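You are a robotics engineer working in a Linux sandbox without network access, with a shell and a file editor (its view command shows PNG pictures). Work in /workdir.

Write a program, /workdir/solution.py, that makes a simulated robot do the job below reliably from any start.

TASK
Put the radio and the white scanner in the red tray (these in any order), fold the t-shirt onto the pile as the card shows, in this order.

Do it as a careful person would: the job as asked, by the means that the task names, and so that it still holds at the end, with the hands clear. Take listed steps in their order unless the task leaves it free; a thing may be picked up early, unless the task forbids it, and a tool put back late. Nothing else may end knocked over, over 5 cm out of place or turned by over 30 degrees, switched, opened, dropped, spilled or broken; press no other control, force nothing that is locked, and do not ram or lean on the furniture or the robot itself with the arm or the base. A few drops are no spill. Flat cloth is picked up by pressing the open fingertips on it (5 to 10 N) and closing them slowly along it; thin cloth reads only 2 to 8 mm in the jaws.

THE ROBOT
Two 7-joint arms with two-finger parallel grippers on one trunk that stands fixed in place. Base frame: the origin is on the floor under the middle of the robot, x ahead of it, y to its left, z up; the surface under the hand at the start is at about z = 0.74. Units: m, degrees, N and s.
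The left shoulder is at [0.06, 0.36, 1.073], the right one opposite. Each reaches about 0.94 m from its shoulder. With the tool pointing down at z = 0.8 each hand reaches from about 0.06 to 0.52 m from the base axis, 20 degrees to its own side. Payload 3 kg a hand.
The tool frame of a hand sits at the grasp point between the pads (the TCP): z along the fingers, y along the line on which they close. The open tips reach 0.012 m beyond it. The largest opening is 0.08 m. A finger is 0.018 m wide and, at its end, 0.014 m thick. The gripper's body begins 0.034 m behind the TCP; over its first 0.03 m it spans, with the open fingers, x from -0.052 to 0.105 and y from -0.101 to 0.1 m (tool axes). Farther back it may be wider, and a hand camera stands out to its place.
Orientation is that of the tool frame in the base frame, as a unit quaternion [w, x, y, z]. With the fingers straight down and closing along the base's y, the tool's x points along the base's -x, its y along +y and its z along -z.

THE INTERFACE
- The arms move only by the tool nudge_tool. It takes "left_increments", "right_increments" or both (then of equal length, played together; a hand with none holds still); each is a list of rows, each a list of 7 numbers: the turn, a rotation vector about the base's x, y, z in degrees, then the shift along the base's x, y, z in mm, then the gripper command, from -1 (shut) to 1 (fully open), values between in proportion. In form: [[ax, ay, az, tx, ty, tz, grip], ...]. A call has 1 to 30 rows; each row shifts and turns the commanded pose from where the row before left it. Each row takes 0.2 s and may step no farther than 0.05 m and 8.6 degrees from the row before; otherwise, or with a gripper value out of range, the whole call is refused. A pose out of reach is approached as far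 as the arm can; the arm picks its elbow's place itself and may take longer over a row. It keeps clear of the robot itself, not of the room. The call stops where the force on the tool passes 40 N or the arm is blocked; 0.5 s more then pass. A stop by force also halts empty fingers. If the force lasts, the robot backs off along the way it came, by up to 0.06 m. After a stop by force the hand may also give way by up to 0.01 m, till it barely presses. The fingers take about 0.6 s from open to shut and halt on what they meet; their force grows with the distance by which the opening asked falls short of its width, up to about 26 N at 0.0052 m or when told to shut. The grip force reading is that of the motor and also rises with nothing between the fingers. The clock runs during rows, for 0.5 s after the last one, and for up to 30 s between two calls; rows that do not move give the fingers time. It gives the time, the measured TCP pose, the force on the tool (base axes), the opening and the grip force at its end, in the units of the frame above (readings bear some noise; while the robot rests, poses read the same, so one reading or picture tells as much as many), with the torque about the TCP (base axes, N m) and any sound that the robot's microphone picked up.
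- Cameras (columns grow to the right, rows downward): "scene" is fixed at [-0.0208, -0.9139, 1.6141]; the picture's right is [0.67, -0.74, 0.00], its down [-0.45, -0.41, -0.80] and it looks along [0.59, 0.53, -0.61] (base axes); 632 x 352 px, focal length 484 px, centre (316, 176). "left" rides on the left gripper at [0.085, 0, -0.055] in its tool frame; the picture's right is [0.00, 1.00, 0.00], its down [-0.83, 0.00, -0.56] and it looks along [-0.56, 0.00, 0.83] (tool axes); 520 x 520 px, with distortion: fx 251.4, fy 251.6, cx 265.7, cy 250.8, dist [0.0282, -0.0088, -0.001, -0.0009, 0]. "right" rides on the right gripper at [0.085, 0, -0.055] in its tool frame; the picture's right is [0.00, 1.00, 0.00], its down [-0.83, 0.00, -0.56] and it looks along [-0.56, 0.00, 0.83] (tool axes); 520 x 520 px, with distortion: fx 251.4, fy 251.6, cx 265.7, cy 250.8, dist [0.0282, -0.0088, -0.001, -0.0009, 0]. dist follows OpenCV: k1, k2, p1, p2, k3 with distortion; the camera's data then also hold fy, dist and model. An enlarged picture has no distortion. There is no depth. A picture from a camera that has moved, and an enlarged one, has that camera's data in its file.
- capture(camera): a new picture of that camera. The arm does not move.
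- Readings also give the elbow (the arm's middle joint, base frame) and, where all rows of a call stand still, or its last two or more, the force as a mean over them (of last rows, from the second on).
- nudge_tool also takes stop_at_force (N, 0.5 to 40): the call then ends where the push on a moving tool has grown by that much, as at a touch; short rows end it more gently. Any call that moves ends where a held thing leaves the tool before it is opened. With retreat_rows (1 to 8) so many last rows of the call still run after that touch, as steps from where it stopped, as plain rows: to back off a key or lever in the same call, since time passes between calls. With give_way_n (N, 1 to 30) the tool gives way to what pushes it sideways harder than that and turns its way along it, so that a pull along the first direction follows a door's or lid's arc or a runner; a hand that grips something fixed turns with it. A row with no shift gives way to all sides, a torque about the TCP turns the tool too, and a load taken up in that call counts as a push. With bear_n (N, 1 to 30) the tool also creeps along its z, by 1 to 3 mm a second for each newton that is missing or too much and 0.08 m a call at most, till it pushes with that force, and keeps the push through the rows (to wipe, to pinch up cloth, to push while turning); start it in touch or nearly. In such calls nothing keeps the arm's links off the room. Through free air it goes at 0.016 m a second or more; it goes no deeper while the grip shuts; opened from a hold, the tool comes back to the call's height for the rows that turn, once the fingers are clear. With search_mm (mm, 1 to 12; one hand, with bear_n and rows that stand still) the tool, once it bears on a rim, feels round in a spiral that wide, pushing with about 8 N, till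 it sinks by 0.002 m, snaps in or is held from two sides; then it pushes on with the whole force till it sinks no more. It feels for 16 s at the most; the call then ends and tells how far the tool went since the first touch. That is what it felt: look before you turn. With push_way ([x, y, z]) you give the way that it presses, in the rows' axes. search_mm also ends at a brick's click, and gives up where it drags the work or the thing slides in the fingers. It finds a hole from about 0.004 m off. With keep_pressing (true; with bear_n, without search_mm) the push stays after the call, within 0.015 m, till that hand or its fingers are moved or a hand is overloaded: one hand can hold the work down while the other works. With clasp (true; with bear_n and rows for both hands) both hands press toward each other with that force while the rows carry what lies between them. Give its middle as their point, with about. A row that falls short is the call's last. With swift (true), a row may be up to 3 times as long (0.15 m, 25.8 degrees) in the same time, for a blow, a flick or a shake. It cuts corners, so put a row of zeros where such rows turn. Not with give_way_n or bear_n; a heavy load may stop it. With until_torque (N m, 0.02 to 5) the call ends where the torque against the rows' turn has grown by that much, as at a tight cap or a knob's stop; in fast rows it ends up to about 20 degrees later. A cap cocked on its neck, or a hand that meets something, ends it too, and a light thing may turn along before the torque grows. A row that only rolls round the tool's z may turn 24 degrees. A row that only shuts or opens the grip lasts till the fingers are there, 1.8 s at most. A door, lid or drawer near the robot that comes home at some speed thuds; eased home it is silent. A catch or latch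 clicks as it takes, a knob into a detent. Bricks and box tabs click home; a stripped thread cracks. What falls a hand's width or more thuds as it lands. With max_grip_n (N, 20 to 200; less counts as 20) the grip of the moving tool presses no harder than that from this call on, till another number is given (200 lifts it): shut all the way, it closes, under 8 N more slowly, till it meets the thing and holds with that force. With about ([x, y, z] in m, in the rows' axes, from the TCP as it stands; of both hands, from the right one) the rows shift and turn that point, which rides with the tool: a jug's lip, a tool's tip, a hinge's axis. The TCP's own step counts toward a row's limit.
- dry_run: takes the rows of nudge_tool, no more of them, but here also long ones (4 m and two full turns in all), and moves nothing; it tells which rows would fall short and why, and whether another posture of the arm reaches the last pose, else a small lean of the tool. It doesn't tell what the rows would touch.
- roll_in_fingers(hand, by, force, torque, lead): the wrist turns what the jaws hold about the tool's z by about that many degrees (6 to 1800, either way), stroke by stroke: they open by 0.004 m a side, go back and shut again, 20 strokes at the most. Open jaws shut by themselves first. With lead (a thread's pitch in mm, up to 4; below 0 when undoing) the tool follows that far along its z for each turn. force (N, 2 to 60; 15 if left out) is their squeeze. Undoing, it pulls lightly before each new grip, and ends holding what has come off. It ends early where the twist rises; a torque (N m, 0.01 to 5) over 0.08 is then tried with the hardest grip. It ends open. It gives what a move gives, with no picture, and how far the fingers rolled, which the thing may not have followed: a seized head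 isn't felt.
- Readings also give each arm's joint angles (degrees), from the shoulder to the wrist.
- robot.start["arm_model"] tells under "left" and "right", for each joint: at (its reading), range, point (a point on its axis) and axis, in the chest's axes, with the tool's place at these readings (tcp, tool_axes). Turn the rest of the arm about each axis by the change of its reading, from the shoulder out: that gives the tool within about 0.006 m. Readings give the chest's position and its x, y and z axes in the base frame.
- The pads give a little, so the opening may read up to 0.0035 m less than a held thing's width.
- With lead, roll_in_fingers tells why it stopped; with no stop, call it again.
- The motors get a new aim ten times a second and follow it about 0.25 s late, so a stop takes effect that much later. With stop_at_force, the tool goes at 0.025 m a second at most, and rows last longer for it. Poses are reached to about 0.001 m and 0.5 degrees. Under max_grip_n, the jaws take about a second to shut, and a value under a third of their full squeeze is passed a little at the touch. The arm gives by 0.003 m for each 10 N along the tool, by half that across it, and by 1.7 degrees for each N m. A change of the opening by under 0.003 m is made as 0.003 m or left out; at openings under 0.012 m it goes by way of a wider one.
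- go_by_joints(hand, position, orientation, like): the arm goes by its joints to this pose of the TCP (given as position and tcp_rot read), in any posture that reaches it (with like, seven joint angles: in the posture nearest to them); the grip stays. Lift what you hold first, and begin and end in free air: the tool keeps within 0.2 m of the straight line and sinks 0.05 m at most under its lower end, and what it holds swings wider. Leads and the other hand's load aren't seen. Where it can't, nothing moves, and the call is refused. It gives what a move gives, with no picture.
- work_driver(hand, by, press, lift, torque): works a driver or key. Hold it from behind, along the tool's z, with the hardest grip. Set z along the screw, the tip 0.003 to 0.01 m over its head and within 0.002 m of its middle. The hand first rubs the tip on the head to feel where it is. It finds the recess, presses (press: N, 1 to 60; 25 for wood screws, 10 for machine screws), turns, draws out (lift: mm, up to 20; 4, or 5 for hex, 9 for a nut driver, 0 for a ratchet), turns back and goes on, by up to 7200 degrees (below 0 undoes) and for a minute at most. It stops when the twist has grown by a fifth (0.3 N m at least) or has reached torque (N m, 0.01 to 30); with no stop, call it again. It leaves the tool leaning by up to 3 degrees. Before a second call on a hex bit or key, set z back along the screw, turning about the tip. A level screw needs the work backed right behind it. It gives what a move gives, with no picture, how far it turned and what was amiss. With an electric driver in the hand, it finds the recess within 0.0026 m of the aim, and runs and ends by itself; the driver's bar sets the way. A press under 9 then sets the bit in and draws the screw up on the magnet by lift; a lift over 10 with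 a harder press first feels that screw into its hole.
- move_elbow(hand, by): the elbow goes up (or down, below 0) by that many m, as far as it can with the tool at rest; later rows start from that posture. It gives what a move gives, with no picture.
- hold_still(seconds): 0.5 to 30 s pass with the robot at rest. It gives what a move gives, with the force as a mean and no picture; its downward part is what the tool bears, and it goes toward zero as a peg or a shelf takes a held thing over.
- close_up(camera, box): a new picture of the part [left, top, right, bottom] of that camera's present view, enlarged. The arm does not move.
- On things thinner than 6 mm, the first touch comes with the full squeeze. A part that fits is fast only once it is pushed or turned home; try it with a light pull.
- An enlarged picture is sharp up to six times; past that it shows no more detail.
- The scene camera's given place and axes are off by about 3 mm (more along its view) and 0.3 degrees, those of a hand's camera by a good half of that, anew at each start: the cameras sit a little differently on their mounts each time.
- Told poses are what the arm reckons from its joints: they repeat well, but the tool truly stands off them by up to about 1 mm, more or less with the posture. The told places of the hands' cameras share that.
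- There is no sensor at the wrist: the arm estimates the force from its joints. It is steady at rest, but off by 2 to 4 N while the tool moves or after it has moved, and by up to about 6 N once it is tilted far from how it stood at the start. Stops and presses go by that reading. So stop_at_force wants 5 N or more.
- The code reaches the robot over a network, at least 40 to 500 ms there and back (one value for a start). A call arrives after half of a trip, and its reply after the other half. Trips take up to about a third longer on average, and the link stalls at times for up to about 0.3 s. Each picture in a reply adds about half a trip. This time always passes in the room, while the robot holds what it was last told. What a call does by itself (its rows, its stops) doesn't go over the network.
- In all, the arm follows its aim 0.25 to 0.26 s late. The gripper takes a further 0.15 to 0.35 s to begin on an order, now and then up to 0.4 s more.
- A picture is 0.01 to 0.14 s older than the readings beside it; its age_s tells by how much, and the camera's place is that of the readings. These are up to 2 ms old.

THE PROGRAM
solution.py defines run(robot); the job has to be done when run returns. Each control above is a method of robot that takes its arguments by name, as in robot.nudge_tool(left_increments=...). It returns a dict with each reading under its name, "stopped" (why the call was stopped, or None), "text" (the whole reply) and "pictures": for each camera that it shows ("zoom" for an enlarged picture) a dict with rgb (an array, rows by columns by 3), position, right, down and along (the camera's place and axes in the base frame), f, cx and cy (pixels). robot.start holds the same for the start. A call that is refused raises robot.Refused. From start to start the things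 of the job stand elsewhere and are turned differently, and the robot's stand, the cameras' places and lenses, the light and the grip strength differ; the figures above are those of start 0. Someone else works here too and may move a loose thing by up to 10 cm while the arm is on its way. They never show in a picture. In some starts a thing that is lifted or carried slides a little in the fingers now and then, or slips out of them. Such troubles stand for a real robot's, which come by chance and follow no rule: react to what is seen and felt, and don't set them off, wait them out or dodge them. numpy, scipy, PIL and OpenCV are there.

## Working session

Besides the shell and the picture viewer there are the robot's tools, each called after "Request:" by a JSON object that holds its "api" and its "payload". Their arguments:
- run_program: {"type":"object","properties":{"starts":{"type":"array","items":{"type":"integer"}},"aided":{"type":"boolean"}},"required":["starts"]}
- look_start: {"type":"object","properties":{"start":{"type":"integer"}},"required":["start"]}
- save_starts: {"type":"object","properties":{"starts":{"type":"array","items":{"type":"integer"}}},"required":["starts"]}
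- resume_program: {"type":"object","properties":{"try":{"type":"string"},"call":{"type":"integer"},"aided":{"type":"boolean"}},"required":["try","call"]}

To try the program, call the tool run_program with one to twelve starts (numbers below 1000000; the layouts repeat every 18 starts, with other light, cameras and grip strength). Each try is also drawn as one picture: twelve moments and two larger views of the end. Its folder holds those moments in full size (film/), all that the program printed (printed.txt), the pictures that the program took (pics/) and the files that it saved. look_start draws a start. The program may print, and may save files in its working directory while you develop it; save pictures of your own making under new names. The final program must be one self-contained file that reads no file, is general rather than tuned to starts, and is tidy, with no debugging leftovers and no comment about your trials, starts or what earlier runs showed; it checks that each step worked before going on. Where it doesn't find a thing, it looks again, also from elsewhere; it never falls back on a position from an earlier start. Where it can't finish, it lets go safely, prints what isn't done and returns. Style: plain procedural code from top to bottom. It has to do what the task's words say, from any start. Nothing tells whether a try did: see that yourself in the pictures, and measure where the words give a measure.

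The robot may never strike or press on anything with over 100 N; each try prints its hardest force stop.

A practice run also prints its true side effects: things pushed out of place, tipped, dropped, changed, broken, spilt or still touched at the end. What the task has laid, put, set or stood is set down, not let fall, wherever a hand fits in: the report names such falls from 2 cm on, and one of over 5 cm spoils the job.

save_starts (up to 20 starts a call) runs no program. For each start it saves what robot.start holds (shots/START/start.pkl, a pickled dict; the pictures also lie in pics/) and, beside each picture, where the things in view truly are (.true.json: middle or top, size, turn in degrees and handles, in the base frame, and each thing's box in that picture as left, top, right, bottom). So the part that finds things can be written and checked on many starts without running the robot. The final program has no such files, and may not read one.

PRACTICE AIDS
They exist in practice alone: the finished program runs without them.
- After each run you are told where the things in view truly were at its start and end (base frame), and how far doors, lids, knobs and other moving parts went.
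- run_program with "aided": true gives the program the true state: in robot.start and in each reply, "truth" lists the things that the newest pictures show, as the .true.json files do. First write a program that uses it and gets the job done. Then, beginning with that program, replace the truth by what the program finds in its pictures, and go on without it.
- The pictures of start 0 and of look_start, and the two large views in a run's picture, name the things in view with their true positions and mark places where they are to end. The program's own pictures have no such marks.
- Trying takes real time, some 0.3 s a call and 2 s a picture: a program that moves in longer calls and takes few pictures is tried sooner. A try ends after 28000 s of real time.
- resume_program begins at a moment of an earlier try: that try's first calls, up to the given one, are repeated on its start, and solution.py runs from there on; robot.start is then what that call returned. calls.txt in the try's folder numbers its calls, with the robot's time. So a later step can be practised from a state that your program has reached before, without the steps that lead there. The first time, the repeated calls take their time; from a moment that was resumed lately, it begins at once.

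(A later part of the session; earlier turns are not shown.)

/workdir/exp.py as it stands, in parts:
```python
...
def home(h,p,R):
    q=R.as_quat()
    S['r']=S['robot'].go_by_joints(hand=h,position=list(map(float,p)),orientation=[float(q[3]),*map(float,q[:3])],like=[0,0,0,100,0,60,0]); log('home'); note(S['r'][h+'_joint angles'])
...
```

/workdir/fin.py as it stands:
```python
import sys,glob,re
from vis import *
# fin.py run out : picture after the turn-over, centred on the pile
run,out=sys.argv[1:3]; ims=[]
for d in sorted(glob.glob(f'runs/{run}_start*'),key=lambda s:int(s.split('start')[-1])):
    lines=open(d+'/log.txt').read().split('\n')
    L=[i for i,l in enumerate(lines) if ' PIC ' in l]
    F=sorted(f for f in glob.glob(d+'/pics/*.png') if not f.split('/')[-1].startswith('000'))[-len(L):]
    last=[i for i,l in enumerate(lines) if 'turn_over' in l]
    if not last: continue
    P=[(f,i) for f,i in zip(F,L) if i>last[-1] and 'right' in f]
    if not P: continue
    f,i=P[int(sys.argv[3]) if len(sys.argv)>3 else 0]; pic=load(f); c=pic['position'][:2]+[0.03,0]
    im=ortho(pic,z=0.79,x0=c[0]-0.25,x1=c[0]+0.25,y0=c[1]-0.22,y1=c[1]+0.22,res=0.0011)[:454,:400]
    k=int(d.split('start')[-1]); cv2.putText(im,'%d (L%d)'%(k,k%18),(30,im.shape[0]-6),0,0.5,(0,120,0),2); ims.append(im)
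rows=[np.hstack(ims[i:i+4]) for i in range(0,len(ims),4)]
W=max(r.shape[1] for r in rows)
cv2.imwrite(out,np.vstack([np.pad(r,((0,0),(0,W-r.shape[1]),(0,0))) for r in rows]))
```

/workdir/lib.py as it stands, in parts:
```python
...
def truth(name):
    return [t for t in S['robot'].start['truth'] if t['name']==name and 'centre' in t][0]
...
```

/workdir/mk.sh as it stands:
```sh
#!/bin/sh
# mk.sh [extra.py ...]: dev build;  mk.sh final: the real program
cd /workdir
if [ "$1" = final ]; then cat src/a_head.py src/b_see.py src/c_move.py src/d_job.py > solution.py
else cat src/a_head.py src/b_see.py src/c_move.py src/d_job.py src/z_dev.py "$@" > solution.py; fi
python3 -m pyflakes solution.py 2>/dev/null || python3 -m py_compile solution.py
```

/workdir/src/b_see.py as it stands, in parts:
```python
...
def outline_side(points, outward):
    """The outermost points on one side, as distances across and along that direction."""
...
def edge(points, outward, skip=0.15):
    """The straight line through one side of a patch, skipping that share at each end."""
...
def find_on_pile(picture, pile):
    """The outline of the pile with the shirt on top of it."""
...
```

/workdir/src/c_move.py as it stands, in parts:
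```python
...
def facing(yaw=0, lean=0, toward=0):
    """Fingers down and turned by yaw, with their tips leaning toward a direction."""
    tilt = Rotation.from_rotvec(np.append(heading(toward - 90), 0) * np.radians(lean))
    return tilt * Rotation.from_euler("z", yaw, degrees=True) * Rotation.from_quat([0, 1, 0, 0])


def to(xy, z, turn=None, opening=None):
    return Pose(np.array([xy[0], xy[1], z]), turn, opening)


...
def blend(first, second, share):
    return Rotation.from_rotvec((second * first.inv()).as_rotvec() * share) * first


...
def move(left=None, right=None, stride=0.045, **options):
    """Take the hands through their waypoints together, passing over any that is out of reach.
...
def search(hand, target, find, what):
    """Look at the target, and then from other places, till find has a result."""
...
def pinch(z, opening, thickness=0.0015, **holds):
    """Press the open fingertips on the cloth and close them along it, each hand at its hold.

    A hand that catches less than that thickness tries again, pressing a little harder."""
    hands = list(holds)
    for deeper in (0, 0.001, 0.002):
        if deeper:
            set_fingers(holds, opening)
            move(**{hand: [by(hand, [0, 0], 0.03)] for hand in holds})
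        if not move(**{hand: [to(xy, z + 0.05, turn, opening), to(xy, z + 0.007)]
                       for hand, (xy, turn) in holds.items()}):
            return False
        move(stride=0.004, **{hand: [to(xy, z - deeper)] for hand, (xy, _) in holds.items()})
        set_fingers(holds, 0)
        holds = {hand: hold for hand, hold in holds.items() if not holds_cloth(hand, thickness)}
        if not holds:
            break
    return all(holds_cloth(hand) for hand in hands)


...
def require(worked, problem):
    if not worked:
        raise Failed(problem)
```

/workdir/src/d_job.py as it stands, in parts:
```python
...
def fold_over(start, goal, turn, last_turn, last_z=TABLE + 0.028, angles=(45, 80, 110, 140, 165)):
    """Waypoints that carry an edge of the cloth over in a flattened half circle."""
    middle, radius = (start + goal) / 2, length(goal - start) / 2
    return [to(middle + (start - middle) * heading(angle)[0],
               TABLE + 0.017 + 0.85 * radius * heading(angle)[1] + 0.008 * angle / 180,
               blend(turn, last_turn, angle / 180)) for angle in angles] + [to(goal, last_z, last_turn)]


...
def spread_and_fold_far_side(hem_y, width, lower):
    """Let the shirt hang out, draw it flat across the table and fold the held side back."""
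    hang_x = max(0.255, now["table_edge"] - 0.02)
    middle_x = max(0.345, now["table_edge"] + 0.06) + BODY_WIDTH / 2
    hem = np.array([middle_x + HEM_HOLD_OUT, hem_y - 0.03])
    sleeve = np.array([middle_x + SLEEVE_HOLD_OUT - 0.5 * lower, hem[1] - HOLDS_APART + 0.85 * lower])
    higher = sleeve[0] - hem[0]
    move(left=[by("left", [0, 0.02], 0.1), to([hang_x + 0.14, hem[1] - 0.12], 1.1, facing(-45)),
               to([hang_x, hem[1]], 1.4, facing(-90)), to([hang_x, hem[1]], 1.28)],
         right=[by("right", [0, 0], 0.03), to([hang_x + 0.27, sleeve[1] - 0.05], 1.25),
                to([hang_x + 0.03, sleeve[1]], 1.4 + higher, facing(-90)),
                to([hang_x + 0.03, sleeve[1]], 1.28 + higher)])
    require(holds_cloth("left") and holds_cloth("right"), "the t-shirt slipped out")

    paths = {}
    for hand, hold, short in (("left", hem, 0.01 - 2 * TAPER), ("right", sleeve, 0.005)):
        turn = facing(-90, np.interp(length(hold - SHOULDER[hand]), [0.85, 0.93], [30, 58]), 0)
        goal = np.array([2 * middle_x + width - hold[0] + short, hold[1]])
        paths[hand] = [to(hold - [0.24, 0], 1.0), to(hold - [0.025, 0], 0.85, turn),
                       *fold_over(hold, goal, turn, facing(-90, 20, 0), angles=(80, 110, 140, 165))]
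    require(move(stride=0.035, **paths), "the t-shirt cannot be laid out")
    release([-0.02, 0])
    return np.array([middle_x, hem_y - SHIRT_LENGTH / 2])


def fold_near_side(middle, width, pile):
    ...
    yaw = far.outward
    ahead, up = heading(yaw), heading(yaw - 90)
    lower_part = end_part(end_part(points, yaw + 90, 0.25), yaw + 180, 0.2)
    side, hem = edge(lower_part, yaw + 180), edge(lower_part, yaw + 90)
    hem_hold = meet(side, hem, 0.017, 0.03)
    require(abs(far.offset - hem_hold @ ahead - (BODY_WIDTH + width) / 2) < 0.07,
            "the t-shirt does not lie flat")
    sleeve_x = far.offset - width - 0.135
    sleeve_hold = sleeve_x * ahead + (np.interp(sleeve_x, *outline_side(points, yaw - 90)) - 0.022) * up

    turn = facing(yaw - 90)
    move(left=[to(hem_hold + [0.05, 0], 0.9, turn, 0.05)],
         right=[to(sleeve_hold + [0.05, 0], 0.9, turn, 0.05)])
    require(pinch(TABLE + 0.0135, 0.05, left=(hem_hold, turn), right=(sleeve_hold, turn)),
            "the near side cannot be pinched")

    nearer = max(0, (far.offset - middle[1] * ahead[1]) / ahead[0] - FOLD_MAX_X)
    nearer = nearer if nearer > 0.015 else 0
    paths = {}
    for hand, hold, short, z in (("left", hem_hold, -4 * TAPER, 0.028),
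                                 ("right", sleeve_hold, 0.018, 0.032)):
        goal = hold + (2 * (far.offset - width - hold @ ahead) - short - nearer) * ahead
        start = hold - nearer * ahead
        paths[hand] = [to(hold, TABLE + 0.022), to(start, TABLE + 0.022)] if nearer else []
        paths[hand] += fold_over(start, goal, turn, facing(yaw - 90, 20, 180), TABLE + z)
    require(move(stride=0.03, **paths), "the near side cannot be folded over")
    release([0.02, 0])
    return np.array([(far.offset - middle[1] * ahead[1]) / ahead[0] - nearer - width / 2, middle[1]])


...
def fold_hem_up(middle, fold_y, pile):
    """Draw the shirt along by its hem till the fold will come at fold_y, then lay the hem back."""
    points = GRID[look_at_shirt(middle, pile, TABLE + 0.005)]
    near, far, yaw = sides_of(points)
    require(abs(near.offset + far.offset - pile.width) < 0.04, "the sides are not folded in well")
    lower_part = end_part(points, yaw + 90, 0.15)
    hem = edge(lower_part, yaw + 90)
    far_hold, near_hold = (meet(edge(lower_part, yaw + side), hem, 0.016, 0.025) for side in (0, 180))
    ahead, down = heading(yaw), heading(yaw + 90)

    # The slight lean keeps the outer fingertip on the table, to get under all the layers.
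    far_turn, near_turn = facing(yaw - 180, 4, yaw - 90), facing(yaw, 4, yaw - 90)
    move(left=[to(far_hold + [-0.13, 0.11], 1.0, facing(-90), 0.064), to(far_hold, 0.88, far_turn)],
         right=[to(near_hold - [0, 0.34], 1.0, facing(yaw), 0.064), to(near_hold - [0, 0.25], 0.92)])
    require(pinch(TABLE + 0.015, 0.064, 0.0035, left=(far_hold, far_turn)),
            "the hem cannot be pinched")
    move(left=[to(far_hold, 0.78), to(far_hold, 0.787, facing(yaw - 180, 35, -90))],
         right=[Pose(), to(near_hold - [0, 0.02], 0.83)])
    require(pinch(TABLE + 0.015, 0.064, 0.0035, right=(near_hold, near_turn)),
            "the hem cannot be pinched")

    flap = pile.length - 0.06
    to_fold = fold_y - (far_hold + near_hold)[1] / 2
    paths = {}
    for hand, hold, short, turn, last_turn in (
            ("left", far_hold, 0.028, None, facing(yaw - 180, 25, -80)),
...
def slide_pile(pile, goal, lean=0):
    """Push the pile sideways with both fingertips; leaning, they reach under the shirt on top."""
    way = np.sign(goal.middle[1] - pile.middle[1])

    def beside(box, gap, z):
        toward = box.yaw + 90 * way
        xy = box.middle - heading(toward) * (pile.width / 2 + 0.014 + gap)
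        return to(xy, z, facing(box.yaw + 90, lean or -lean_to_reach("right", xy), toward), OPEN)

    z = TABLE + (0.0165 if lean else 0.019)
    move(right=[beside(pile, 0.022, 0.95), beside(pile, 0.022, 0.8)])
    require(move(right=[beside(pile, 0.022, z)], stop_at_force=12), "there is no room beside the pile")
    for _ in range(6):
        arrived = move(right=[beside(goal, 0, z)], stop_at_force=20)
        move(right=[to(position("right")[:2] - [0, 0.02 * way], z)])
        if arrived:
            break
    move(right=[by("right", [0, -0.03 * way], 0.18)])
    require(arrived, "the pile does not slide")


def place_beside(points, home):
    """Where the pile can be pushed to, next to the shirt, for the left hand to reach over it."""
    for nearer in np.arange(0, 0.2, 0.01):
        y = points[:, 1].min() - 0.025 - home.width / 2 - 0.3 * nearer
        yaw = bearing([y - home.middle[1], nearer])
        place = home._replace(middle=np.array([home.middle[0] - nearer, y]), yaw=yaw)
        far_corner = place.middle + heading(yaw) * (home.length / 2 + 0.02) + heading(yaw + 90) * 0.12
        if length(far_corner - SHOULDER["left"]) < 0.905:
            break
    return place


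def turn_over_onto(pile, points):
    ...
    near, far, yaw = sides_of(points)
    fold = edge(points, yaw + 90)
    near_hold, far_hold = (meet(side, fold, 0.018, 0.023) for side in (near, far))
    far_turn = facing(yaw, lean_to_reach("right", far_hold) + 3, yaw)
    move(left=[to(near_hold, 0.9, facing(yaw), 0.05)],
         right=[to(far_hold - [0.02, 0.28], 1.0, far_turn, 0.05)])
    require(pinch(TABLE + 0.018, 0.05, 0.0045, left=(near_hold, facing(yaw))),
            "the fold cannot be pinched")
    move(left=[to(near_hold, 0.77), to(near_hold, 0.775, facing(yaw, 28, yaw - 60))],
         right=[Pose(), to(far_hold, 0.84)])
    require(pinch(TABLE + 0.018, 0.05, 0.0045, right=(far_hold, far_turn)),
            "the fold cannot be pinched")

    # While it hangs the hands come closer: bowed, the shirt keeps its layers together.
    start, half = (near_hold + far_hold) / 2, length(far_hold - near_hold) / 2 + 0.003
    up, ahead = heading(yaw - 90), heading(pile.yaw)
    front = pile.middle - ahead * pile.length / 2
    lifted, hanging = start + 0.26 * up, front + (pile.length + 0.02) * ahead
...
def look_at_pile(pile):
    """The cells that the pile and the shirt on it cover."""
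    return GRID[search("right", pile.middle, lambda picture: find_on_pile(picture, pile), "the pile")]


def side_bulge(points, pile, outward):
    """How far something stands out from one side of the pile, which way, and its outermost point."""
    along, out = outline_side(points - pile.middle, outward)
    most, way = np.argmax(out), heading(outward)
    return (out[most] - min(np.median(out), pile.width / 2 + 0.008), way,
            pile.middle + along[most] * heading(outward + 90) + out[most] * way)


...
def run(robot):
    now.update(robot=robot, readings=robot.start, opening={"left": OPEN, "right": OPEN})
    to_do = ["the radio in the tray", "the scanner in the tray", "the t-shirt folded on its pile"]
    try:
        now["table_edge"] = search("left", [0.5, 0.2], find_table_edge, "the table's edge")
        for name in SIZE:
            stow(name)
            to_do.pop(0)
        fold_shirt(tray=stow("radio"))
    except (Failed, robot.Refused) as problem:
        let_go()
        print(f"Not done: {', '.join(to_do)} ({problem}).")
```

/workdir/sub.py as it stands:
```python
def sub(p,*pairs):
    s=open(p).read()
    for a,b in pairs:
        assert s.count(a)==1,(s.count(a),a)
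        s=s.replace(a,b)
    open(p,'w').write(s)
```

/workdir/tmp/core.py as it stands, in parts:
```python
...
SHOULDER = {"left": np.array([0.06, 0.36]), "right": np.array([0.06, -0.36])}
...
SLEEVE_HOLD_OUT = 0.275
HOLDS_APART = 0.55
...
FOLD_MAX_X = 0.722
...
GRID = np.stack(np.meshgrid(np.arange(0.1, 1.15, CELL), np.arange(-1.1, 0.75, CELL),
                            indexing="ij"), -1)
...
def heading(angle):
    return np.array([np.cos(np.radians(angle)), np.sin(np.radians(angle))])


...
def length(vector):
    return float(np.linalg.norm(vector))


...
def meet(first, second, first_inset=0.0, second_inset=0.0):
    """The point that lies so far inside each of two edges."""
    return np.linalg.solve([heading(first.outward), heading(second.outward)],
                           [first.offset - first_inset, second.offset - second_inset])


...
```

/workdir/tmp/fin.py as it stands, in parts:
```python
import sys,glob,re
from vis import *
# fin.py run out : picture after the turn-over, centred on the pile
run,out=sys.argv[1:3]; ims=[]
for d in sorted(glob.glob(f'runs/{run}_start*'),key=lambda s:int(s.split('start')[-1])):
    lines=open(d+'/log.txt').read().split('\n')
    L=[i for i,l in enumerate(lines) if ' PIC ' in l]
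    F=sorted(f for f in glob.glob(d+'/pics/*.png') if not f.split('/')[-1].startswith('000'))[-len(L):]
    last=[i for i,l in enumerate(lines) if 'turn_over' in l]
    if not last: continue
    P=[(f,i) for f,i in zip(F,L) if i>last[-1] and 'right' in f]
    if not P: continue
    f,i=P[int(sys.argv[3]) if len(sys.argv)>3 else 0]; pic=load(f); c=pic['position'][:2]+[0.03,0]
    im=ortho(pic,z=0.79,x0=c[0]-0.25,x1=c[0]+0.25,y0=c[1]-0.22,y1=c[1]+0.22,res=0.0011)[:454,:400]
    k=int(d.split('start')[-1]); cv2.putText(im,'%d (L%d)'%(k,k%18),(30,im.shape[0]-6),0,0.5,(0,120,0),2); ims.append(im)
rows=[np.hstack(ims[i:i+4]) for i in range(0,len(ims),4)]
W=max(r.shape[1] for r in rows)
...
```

View /workdir/tmp/fin.png

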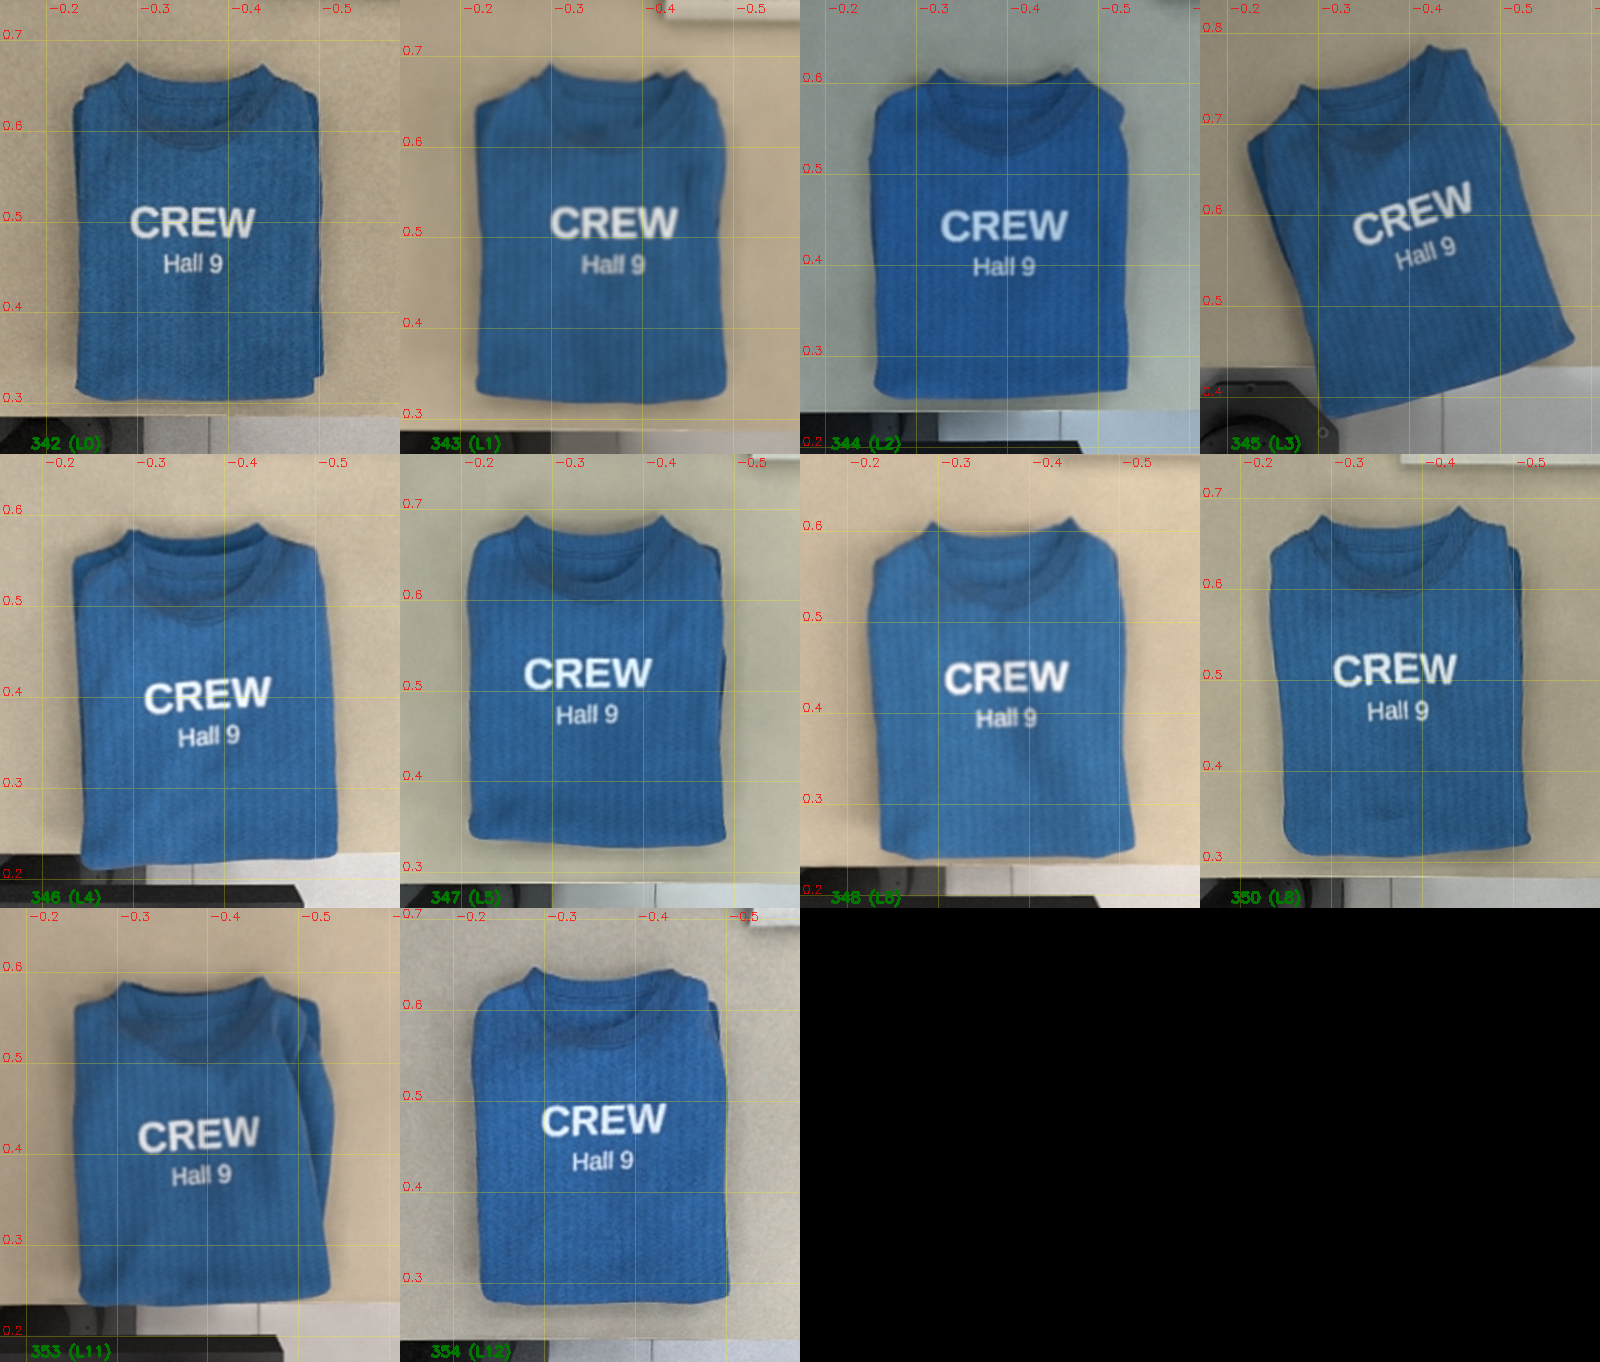

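```bash
cd /workdir; python3 - <<'E'
import json
T=[json.loads(l) for l in open('runs/036_start353/truth.txt')]
print([(n,t['centre'][:3],t['yaw']) for n,t in T if t['name']=='radio'])
print([(n,t.get('centre'),t.get('size')) for n,t in T if t['name']=='red tray'][-3:])
E
sed -i "s/    if not P: continue/    if len(P)<2: continue/" fin.py; python3 fin.py 036 tmp/fin.png -2; ls runs/036_start353/film runs/036_start353/pics | tr '\n' ' '; sed -n 8,22p runs/036_start353/log.txt | cut -c1-170; grep STOP runs/036_start*/log.txt | grep -v "stow\|slide_pile" | cut -c1-250
```

```text
[(3, [0.303, 0.047, 0.753], 151.0), (5, [0.303, 0.047, 0.753], 151.0), (7, [0.303, 0.047, 0.753], 151.0), (9, [0.303, 0.047, 0.753], 151.0), (18, [0.411, 0.224, 0.757], 90.0), (20, [0.411, 0.224, 0.757], 90.0), (22, [0.411, 0.224, 0.757], 90.0), (24, [0.411, 0.224, 0.757], 90.0), (33, [0.411, 0.224, 0.757], 90.0), (35, [0.411, 0.224, 0.757], 90.0), (38, [0.411, 0.224, 0.757], 90.0), (40, [0.411, 0.224, 0.757], 90.0), (42, [0.411, 0.224, 0.757], 90.0), (57, [0.411, 0.224, 0.757], 90.0), (59, [0.411, 0.224, 0.757], 90.0), (61, [0.411, 0.224, 0.757], 90.0), (71, [0.411, 0.224, 0.757], 90.0), (88, [0.411, 0.224, 0.757], 90.0), (90, [0.411, 0.224, 0.757], 90.0), (97, [0.411, 0.224, 0.757], 90.0), (123, [0.4, 0.246, 0.757], 97.0), (124, [0.4, 0.246, 0.757], 97.0)]
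[(123, [0.47, 0.222, 0.755], [0.15, 0.24, 0.03]), (124, None, [0.14, 0.23]), (124, [0.47, 0.222, 0.755], [0.15, 0.24, 0.03])]
runs/036_start353/film: 00_0s.png 01_18s.png 02_35s.png 03_54s.png 04_77s.png 05_101s.png 06_117s.png 07_146s.png 08_172s.png 09_215s.png 10_254s.png 11_280s.png  runs/036_start353/pics: 000_left.json 000_left.png 000_right.json 000_right.png 000_scene.json 000_scene.png 003_left.json 003_left.png 005_left.json 005_left.png 008_left.json 008_left.png 010_left.json 010_left.png 022_left.json 022_left.png 024_left.json 024_left.png 027_left.json 027_left.png 029_left.json 029_left.png 041_left.json 041_left.png 043_left.json 043_left.png 047_right.json 047_right.png 049_right.json 049_right.png 052_right.json 052_right.png 073_right.json 073_right.png 075_right.json 075_right.png 077_right.json 077_right.png 091_right.json 091_right.png 112_right.json 112_right.png 114_right.json 114_right.png 123_right.json 123_right.png 153_right.json 153_right.png 154_scene.json 154_scene.png       find_thing(scanner) -> ([0.5056, -0.0248] -57.2648 0.0760 0.0410)
      find_tray() -> ([0.468, 0.22] 0.0000 0.2410 0.1490)
  6 stow:508/go:381              t=8/7 l [0.305 0.048 0.9  ] F[1.4, 0.4, 1.0] o0.0801 
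  7 stow:508/capture:389         PIC left
      find_thing(radio) -> ([0.3071, 0.0464] -29.7449 0.1032 0.0519)
  8 stow:508/pick_up:485         t=9/9 l [0.307 0.047 0.815] F[0.6, 3.1, 0.4] o0.0801 
  9 stow:508/capture:389         PIC left
      find_thing(radio) -> ([0.3099, 0.0435] -30.9638 0.1104 0.0521)
 10 stow:508/pick_up:489         t=13/11 l [0.307 0.046 0.756] F[-0.7, -1.4, 0.5] o0.0721 
 11 stow:508/pick_up:491         t=15/13 l [0.307 0.046 0.757] F[-1.1, -1.4, 0.3] o0.0479 
 12 stow:509                     t=17/15 l [0.411 0.219 0.8  ] F[-0.7, 0.9, -2.3] o0.0479 
 13 stow:510                     t=18/16 l [0.411 0.219 0.8  ] F[-0.4, 1.2, -2.1] o0.0479 
 14 stow:512                     t=20/19 l [0.411 0.22  0.761] F[-1.0, 0.7, 0.3] o0.0479 
 15 stow:513                     t=22/20 l [0.411 0.22  0.761] F[-1.0, 0.7, 1.5] o0.0619 
 16 stow:514                     t=23/21 l [0.411 0.22  0.92 ] F[-1.3, 0.4, 0.4] o0.0798 
runs/036_start353/log.txt:103 turn_over_on:725/pinch:422   t=232/1238 r [0.693 0.088 0.764] F[-0.7, -0.4, 1.6] o0.0504 STOP stopped in row 2 (left hand): the force on the tool passed its limit at 40 N (the readings are from after the stop); the comma
```

View /workdir/tmp/fin.png

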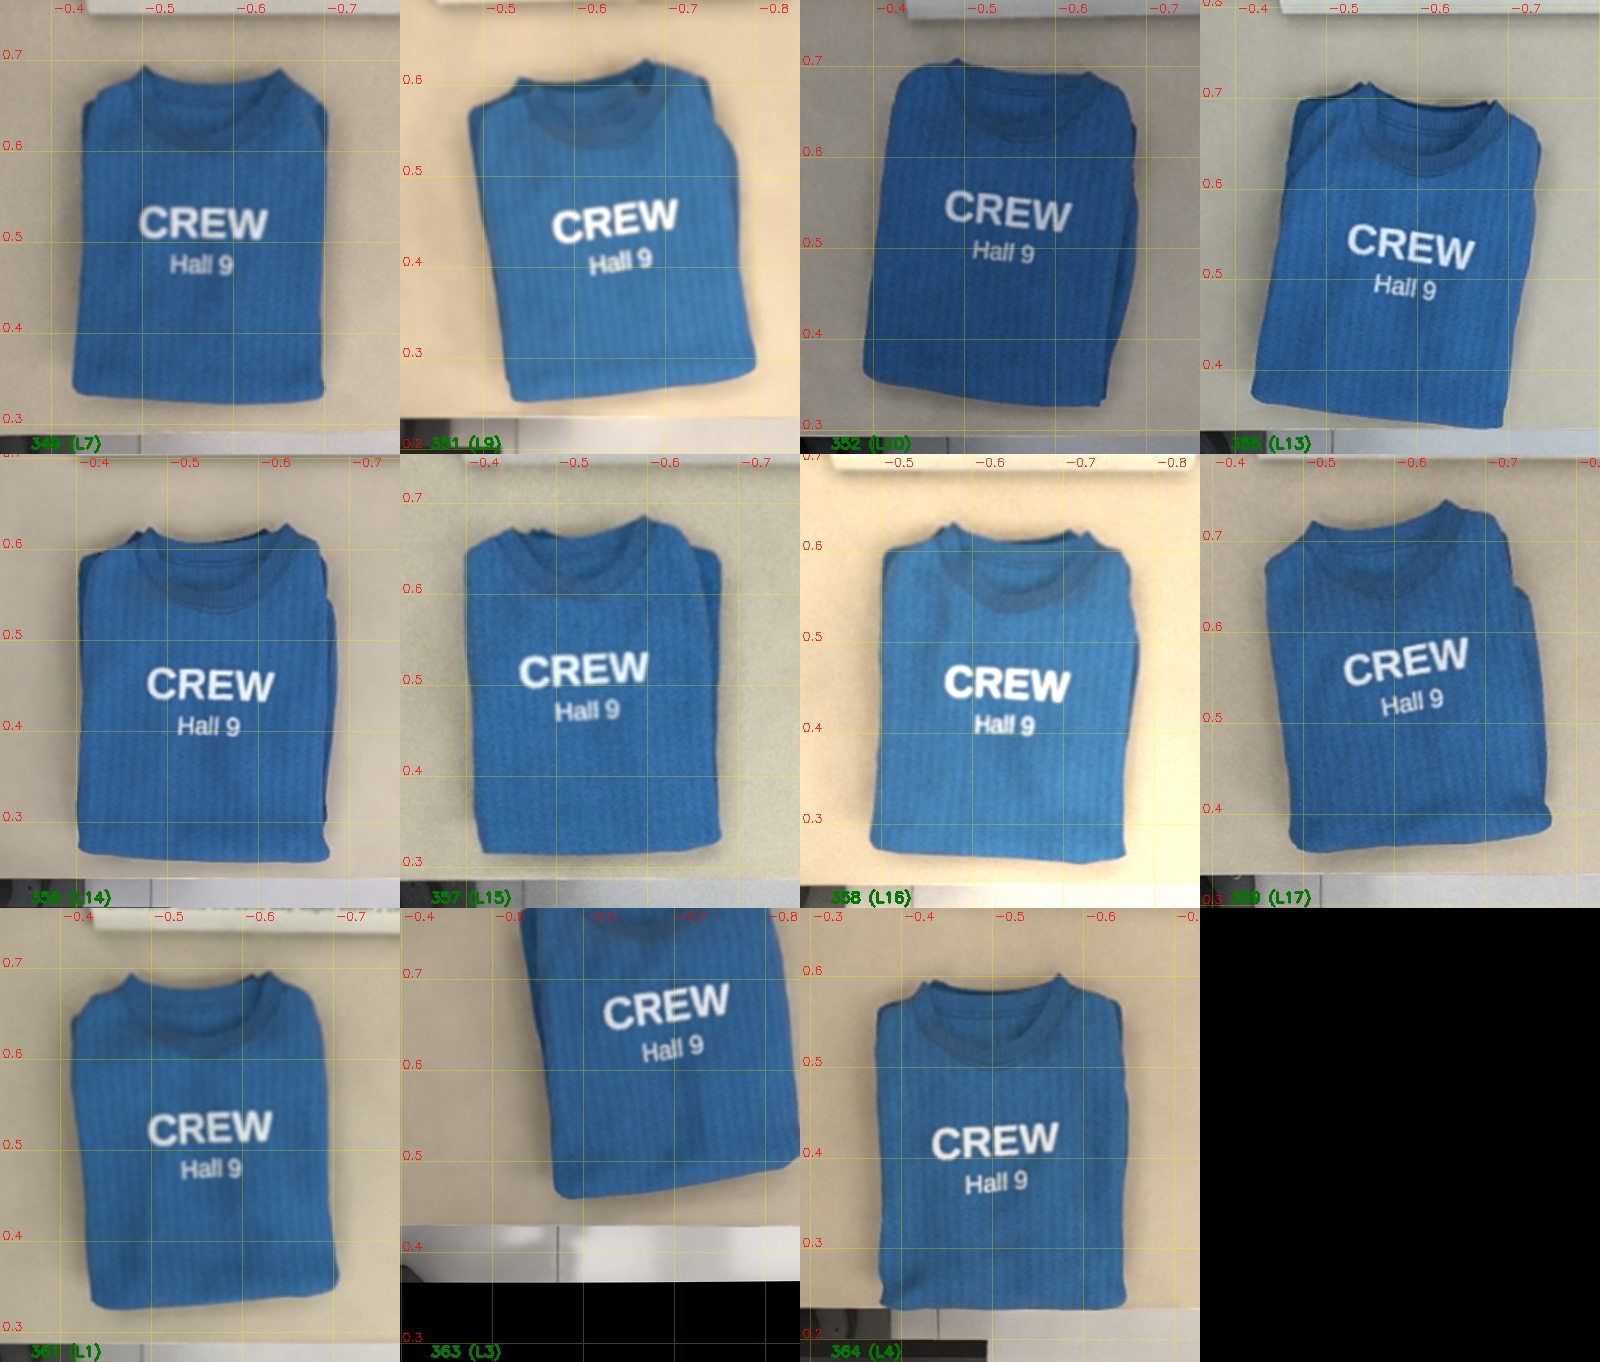

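```bash
cd /workdir; cat > neck.py <<'E'
import sys,glob,json,re,numpy as np
hd=lambda a:np.array([np.cos(np.radians(a)),np.sin(np.radians(a))])
A=[]
for d in [d for r in sys.argv[1:] for d in sorted(glob.glob(f'runs/{r}_start*'))]:
    T=[json.loads(l) for l in open(d+'/truth.txt')]; L=open(d+'/log.txt').read().split('\n'); out=[]; n=0
    S=[(k,t) for k,t in T if t['name']=='blue t-shirt']
    for l in L:
        if re.match(r'\s*\d+ ',l): n=int(l.split()[0])
        m=re.match(r'\s+sides_of\(\) -> \(\((\S+) (\S+)\) \((\S+) (\S+)\) (\S+)\)',l)
        if m:
            a,o,b,p,y=map(float,m.groups()); s=[t for k,t in S if k<=n][-1]; q=np.array(s['neck'][:2])
            dn,df=o-q@hd(a),p-q@hd(b); out+=[(df-dn)/2*1000,(df+dn)*1000,b-a+180,y]
    if len(out)<8: continue
    P=[t for k,t in T if t['name'].startswith('folded') and t['centre'][2]>0.76][-1]; s=S[-1][1]; e=hd(P['yaw']+180)
    out+=[(np.array(s['neck'][:2])-P['centre'][:2])@e*1000]
    if abs(out[-1])<100: A.append(out); print(d[5:],np.round(out,0).astype(int).tolist())
print(np.mean(A,0).round(1),np.std(A,0).round(1))
E
python3 neck.py 034 036
```

```text
034_start342 [2, 273, 1, -1, 0, 252, -3, -3, 0]
034_start343 [-25, 287, 4, -1, -13, 259, -4, -1, -23]
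034_start344 [-5, 282, 2, -1, 1, 261, -3, -1, -17]
034_start345 [1, 302, 4, 1, -11, 258, -7, -1, -19]
034_start346 [-18, 289, 2, 0, -11, 261, -5, 0, -12]
034_start347 [-6, 293, 4, -2, -2, 262, -4, -3, 2]
034_start348 [-18, 281, 2, -1, -8, 256, -5, -2, -10]
034_start350 [-8, 279, 2, -1, 0, 260, -3, -1, 5]
034_start353 [-6, 282, 2, -1, -6, 256, -3, -3, 3]
034_start354 [-13, 280, 1, 0, 0, 278, 0, 0, -10]
036_start349 [-2, 278, 2, -1, -1, 250, -5, -2, -10]
036_start351 [-13, 276, 2, 0, -10, 259, -1, -1, -22]
036_start352 [-4, 266, -1, 0, 7, 263, -4, 0, -6]
036_start355 [-7, 299, 3, 0, -15, 274, -2, -1, -15]
036_start356 [-14, 289, 4, -1, -4, 259, -3, -2, -20]
036_start357 [-6, 278, 3, -1, -1, 256, -3, 0, 22]
036_start358 [-8, 282, 1, 0, -6, 266, -3, -2, -19]
036_start359 [1, 284, 0, -1, 4, 268, -5, -1, -1]
036_start361 [-9, 286, 3, -2, -3, 258, -3, -2, -12]
036_start363 [11, 290, 3, 1, 0, 258, -4, -1, -11]
036_start364 [-8, 283, 3, -2, -2, 258, -2, -1, 6]
[ -7.2 283.8   2.3  -0.6  -3.8 260.6  -3.5  -1.4  -8. ] [ 7.7  8.1  1.2  0.8  5.7  6.4  1.4  0.9 11.2]
```

```bash
cd /workdir; python3 - <<'E'
from sub import sub
sub('src/c_move.py',('''                       for hand, (xy, turn) in holds.items()}):
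            return False
''','''                       for hand, (xy, turn) in holds.items()}):
            continue
'''),
('''    A hand that catches less than that thickness tries again, pressing a little harder."""''','''    A hand that is stopped, or catches less than that thickness, tries again a little deeper."""'''))
sub('src/d_job.py',
('''               blend(turn, last_turn, angle / 180)) for angle in angles] + [to(goal, last_z, last_turn)]''',
'''               blend(turn, last_turn, angle / 180))
            for angle in angles] + [to(goal, last_z, last_turn)]'''),
('''    sleeve = np.array([middle_x + SLEEVE_HOLD_OUT - 0.5 * lower, hem[1] - HOLDS_APART + 0.85 * lower])
''','''    sleeve = np.array([middle_x + SLEEVE_HOLD_OUT - 0.5 * lower,
                       hem[1] - HOLDS_APART + 0.85 * lower])
'''),
('("right", sleeve, 0.005))','("right", sleeve, 0.013))'),
('''    sleeve_hold = sleeve_x * ahead + (np.interp(sleeve_x, *outline_side(points, yaw - 90)) - 0.022) * up
''','''    shoulder = np.interp(sleeve_x, *outline_side(points, yaw - 90))
    sleeve_hold = sleeve_x * ahead + (shoulder - 0.022) * up
'''),
('''    nearer = max(0, (far.offset - middle[1] * ahead[1]) / ahead[0] - FOLD_MAX_X)
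    nearer = nearer if nearer > 0.015 else 0
''','''    far_x = (far.offset - middle[1] * ahead[1]) / ahead[0]
    nearer = far_x - FOLD_MAX_X if far_x > FOLD_MAX_X + 0.015 else 0
'''),
('''np.array([(far.offset - middle[1] * ahead[1]) / ahead[0] - nearer - width / 2, middle[1]])''','''np.array([far_x - nearer - width / 2, middle[1]])'''),
('''    far_hold, near_hold = (meet(edge(lower_part, yaw + side), hem, 0.016, 0.025) for side in (0, 180))
''','''    far_hold, near_hold = (meet(edge(lower_part, yaw + side), hem, 0.016, 0.025)
                           for side in (0, 180))
'''),
('''    move(left=[to(far_hold + [-0.13, 0.11], 1.0, facing(-90), 0.064), to(far_hold, 0.88, far_turn)],
         right=[to(near_hold - [0, 0.34], 1.0, facing(yaw), 0.064), to(near_hold - [0, 0.25], 0.92)])
''','''    move(left=[to(far_hold + [-0.13, 0.11], 1.0, facing(-90), 0.064), to(far_hold, 0.88, far_turn)],
         right=[to(near_hold - [0, 0.34], 1.0, near_turn, 0.064), to(near_hold - [0, 0.25], 0.92)])
'''),
('''    move(left=[to(far_hold, 0.78), to(far_hold, 0.787, facing(yaw - 180, 35, -90))],
''','''
    # The left hand leans out of the right one's way, high enough to clear what is in the tray.
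    move(left=[to(far_hold, 0.785), to(far_hold - 0.003 * ahead, 0.8, facing(yaw - 180, 35, -90))],
'''),
('''    move(left=[to(near_hold, 0.77), to(near_hold, 0.775, facing(yaw, 28, yaw - 60))],
''','''    move(left=[to(near_hold, 0.785), to(near_hold + [0.002, 0], 0.795, facing(yaw, 28, yaw - 60))],
'''),
('''    require(move(right=[beside(pile, 0.022, z)], stop_at_force=12), "there is no room beside the pile")
''','''    require(move(right=[beside(pile, 0.022, z)], stop_at_force=12),
            "there is no room beside the pile")
'''),
('''        far_corner = place.middle + heading(yaw) * (home.length / 2 + 0.02) + heading(yaw + 90) * 0.12
        if length(far_corner - SHOULDER["left"]) < 0.905:
''','''        far_end = place.middle + heading(yaw) * (home.length / 2 + 0.02)
        if length(far_end + heading(yaw + 90) * 0.12 - SHOULDER["left"]) < 0.905:
'''),
('''    return GRID[search("right", pile.middle, lambda picture: find_on_pile(picture, pile), "the pile")]
''','''    patch = search("right", pile.middle, lambda picture: find_on_pile(picture, pile), "the pile")
    return GRID[patch]
'''),
('"""How far something stands out from one side of the pile, which way, and its outermost point."""','"""How far something stands out from one side of the pile, which way, and where it ends."""'),
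('''    except (Failed, robot.Refused) as problem:
''','''    except Exception as problem:  # whatever went wrong, the hands must end empty and clear
'''),
)
E
awk 'length>100{print FILENAME": "FNR": "length}' src/[a-d]*.py; ./mk.sh; grep -n "PIC\|fold_hem_up\|turn_over" runs/036_start363/log.txt | sed -n '22,50p' | cut -c1-150
```

```text
100: 72 fold_hem_up:656              t=155/757 l [0.688 0.129 0.785] F[-1.0, -0.8, -0.4] o0.0044 r [0.482 0.094 0.831] F[-0.6, 1.5, -1.1] o0.0638 
101: 73 fold_hem_up:658/pinch:422    t=157/775 r [0.481 0.115 0.761] F[0.3, 0.7, 0.6] o0.0638 
102: 74 fold_hem_up:658/pinch:425    t=158/784 r [0.482 0.116 0.758] F[-1.3, -1.9, 7.8] o0.0634 
103: 75 fold_hem_up:658/set_fingers:374 t=162/817 r [0.482 0.115 0.757] F[-2.5, 0.1, 5.8] o0.0033 
104: 76 fold_hem_up:658/set_fingers:374 t=164/847 r [0.482 0.114 0.758] F[-0.8, 0.2, -0.3] o0.0642 
105: 77 fold_hem_up:658/pinch:421    t=165/858 r [0.482 0.115 0.785] F[0.8, 0.8, 0.2] o0.0645 
106: 78 fold_hem_up:658/pinch:422    t=166/870 r [0.482 0.115 0.763] F[-0.5, -0.4, -1.4] o0.0645 
107: 79 fold_hem_up:658/pinch:425    t=168/882 r [0.482 0.114 0.757] F[0.6, -0.3, 10.6] o0.0640 
108: 80 fold_hem_up:658/set_fingers:374 t=170/909 r [0.482 0.115 0.756] F[-0.6, 0.4, 7.0] o0.0053 
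109: 81 fold_hem_up:672              t=177/984 l [0.684 0.086 0.969] F[2.1, -1.3, -1.4] o0.0044 r [0.476 0.06  0.967] F[-2.1, 0.0, 0.3] o0.0048 
110: 82 fold_hem_up:672              t=180/1022 l [ 0.685 -0.116  0.786] F[-1.7, -0.5, 1.0] o0.0044 r [ 0.478 -0.14   0.786] F[-1.2, 0.4, -0.3] o0.004
111: 83 fold_hem_up:673/set_fingers:374 t=182/1045 l [ 0.685 -0.115  0.786] F[-1.0, -1.0, -0.5] o0.0304 r [ 0.478 -0.141  0.785] F[-1.5, 1.1, -1.0] o0
112: 84 fold_hem_up:674              t=184/1095 r [ 0.448 -0.291  0.935] F[-2.6, 0.4, -0.5] o0.0801 
113: 85 fold_hem_up:676/set_fingers:374 t=185/1118 l [ 0.685 -0.115  0.786] F[-1.3, -1.0, -0.7] o0.0304 
114: 86 fold_hem_up:676/release:436  t=187/1135 l [ 0.693 -0.095  0.916] F[-1.1, -0.3, -0.8] o0.0801 
115:      fold_hem_up(0.1400 ([0.6618, -0.677] 6.4206 0.3503 0.2773)) -> [0.5854, -0.0352]
118: 89 look_at_shir:520/capture:389 PIC right
120: 91 search:407/capture:389       PIC right
129: 98 search:407/capture:389       PIC right
132: 99 turn_over_on:719             t=230/1194 l [0.458 0.108 0.899] F[-0.4, -1.0, -1.2] o0.0499 r [ 0.679 -0.172  1.   ] F[-1.1, 0.3, 0.4] o0.0499 
133:100 turn_over_on:721/pinch:422   t=232/1199 l [0.458 0.107 0.766] F[-2.1, -0.6, 0.5] o0.0499 
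134:101 turn_over_on:721/pinch:425   t=233/1212 l [0.46  0.106 0.76 ] F[-2.0, 0.7, 8.7] o0.0497 
135:102 turn_over_on:721/set_fingers:374 t=236/1263 l [0.46  0.106 0.76 ] F[-2.4, -3.3, 8.9] o0.0079 
136:103 turn_over_on:723             t=239/1313 l [0.458 0.107 0.772] F[-0.6, -1.2, -1.0] o0.0070 r [0.702 0.108 0.84 ] F[-0.7, 0.2, 0.9] o0.0499 
137:104 turn_over_on:725/pinch:422   t=241/1334 r [0.699 0.108 0.765] F[-1.8, -1.3, 0.5] o0.0499 
138:105 turn_over_on:725/pinch:425   t=242/1351 r [0.7   0.109 0.76 ] F[0.9, -0.1, 4.3] o0.0502 
139:106 turn_over_on:725/set_fingers:374 t=244/1387 r [0.699 0.109 0.759] F[-1.4, 1.3, 2.6] o0.0051 
140:107 turn_over_on:749             t=252/1495 l [ 0.759 -0.228  1.15 ] F[0.7, -2.6, -0.3] o0.0070 r [ 0.813 -0.428  1.149] F[-0.3, 0.4, -0.4] o0.004
141:108 turn_over_on:751             t=258/1575 l [ 0.428 -0.297  0.809] F[1.7, -2.6, 2.8] o0.0073 r [ 0.493 -0.536  0.808] F[0.0, 2.0, 0.8] o0.0048 
```

```bash
cd /workdir; ./mk.sh final; grep -n "V\[" solution.py; wc solution.py; cp solution.py tmp/final_v1.py
```

```text
  832  4908 38502 solution.py
```

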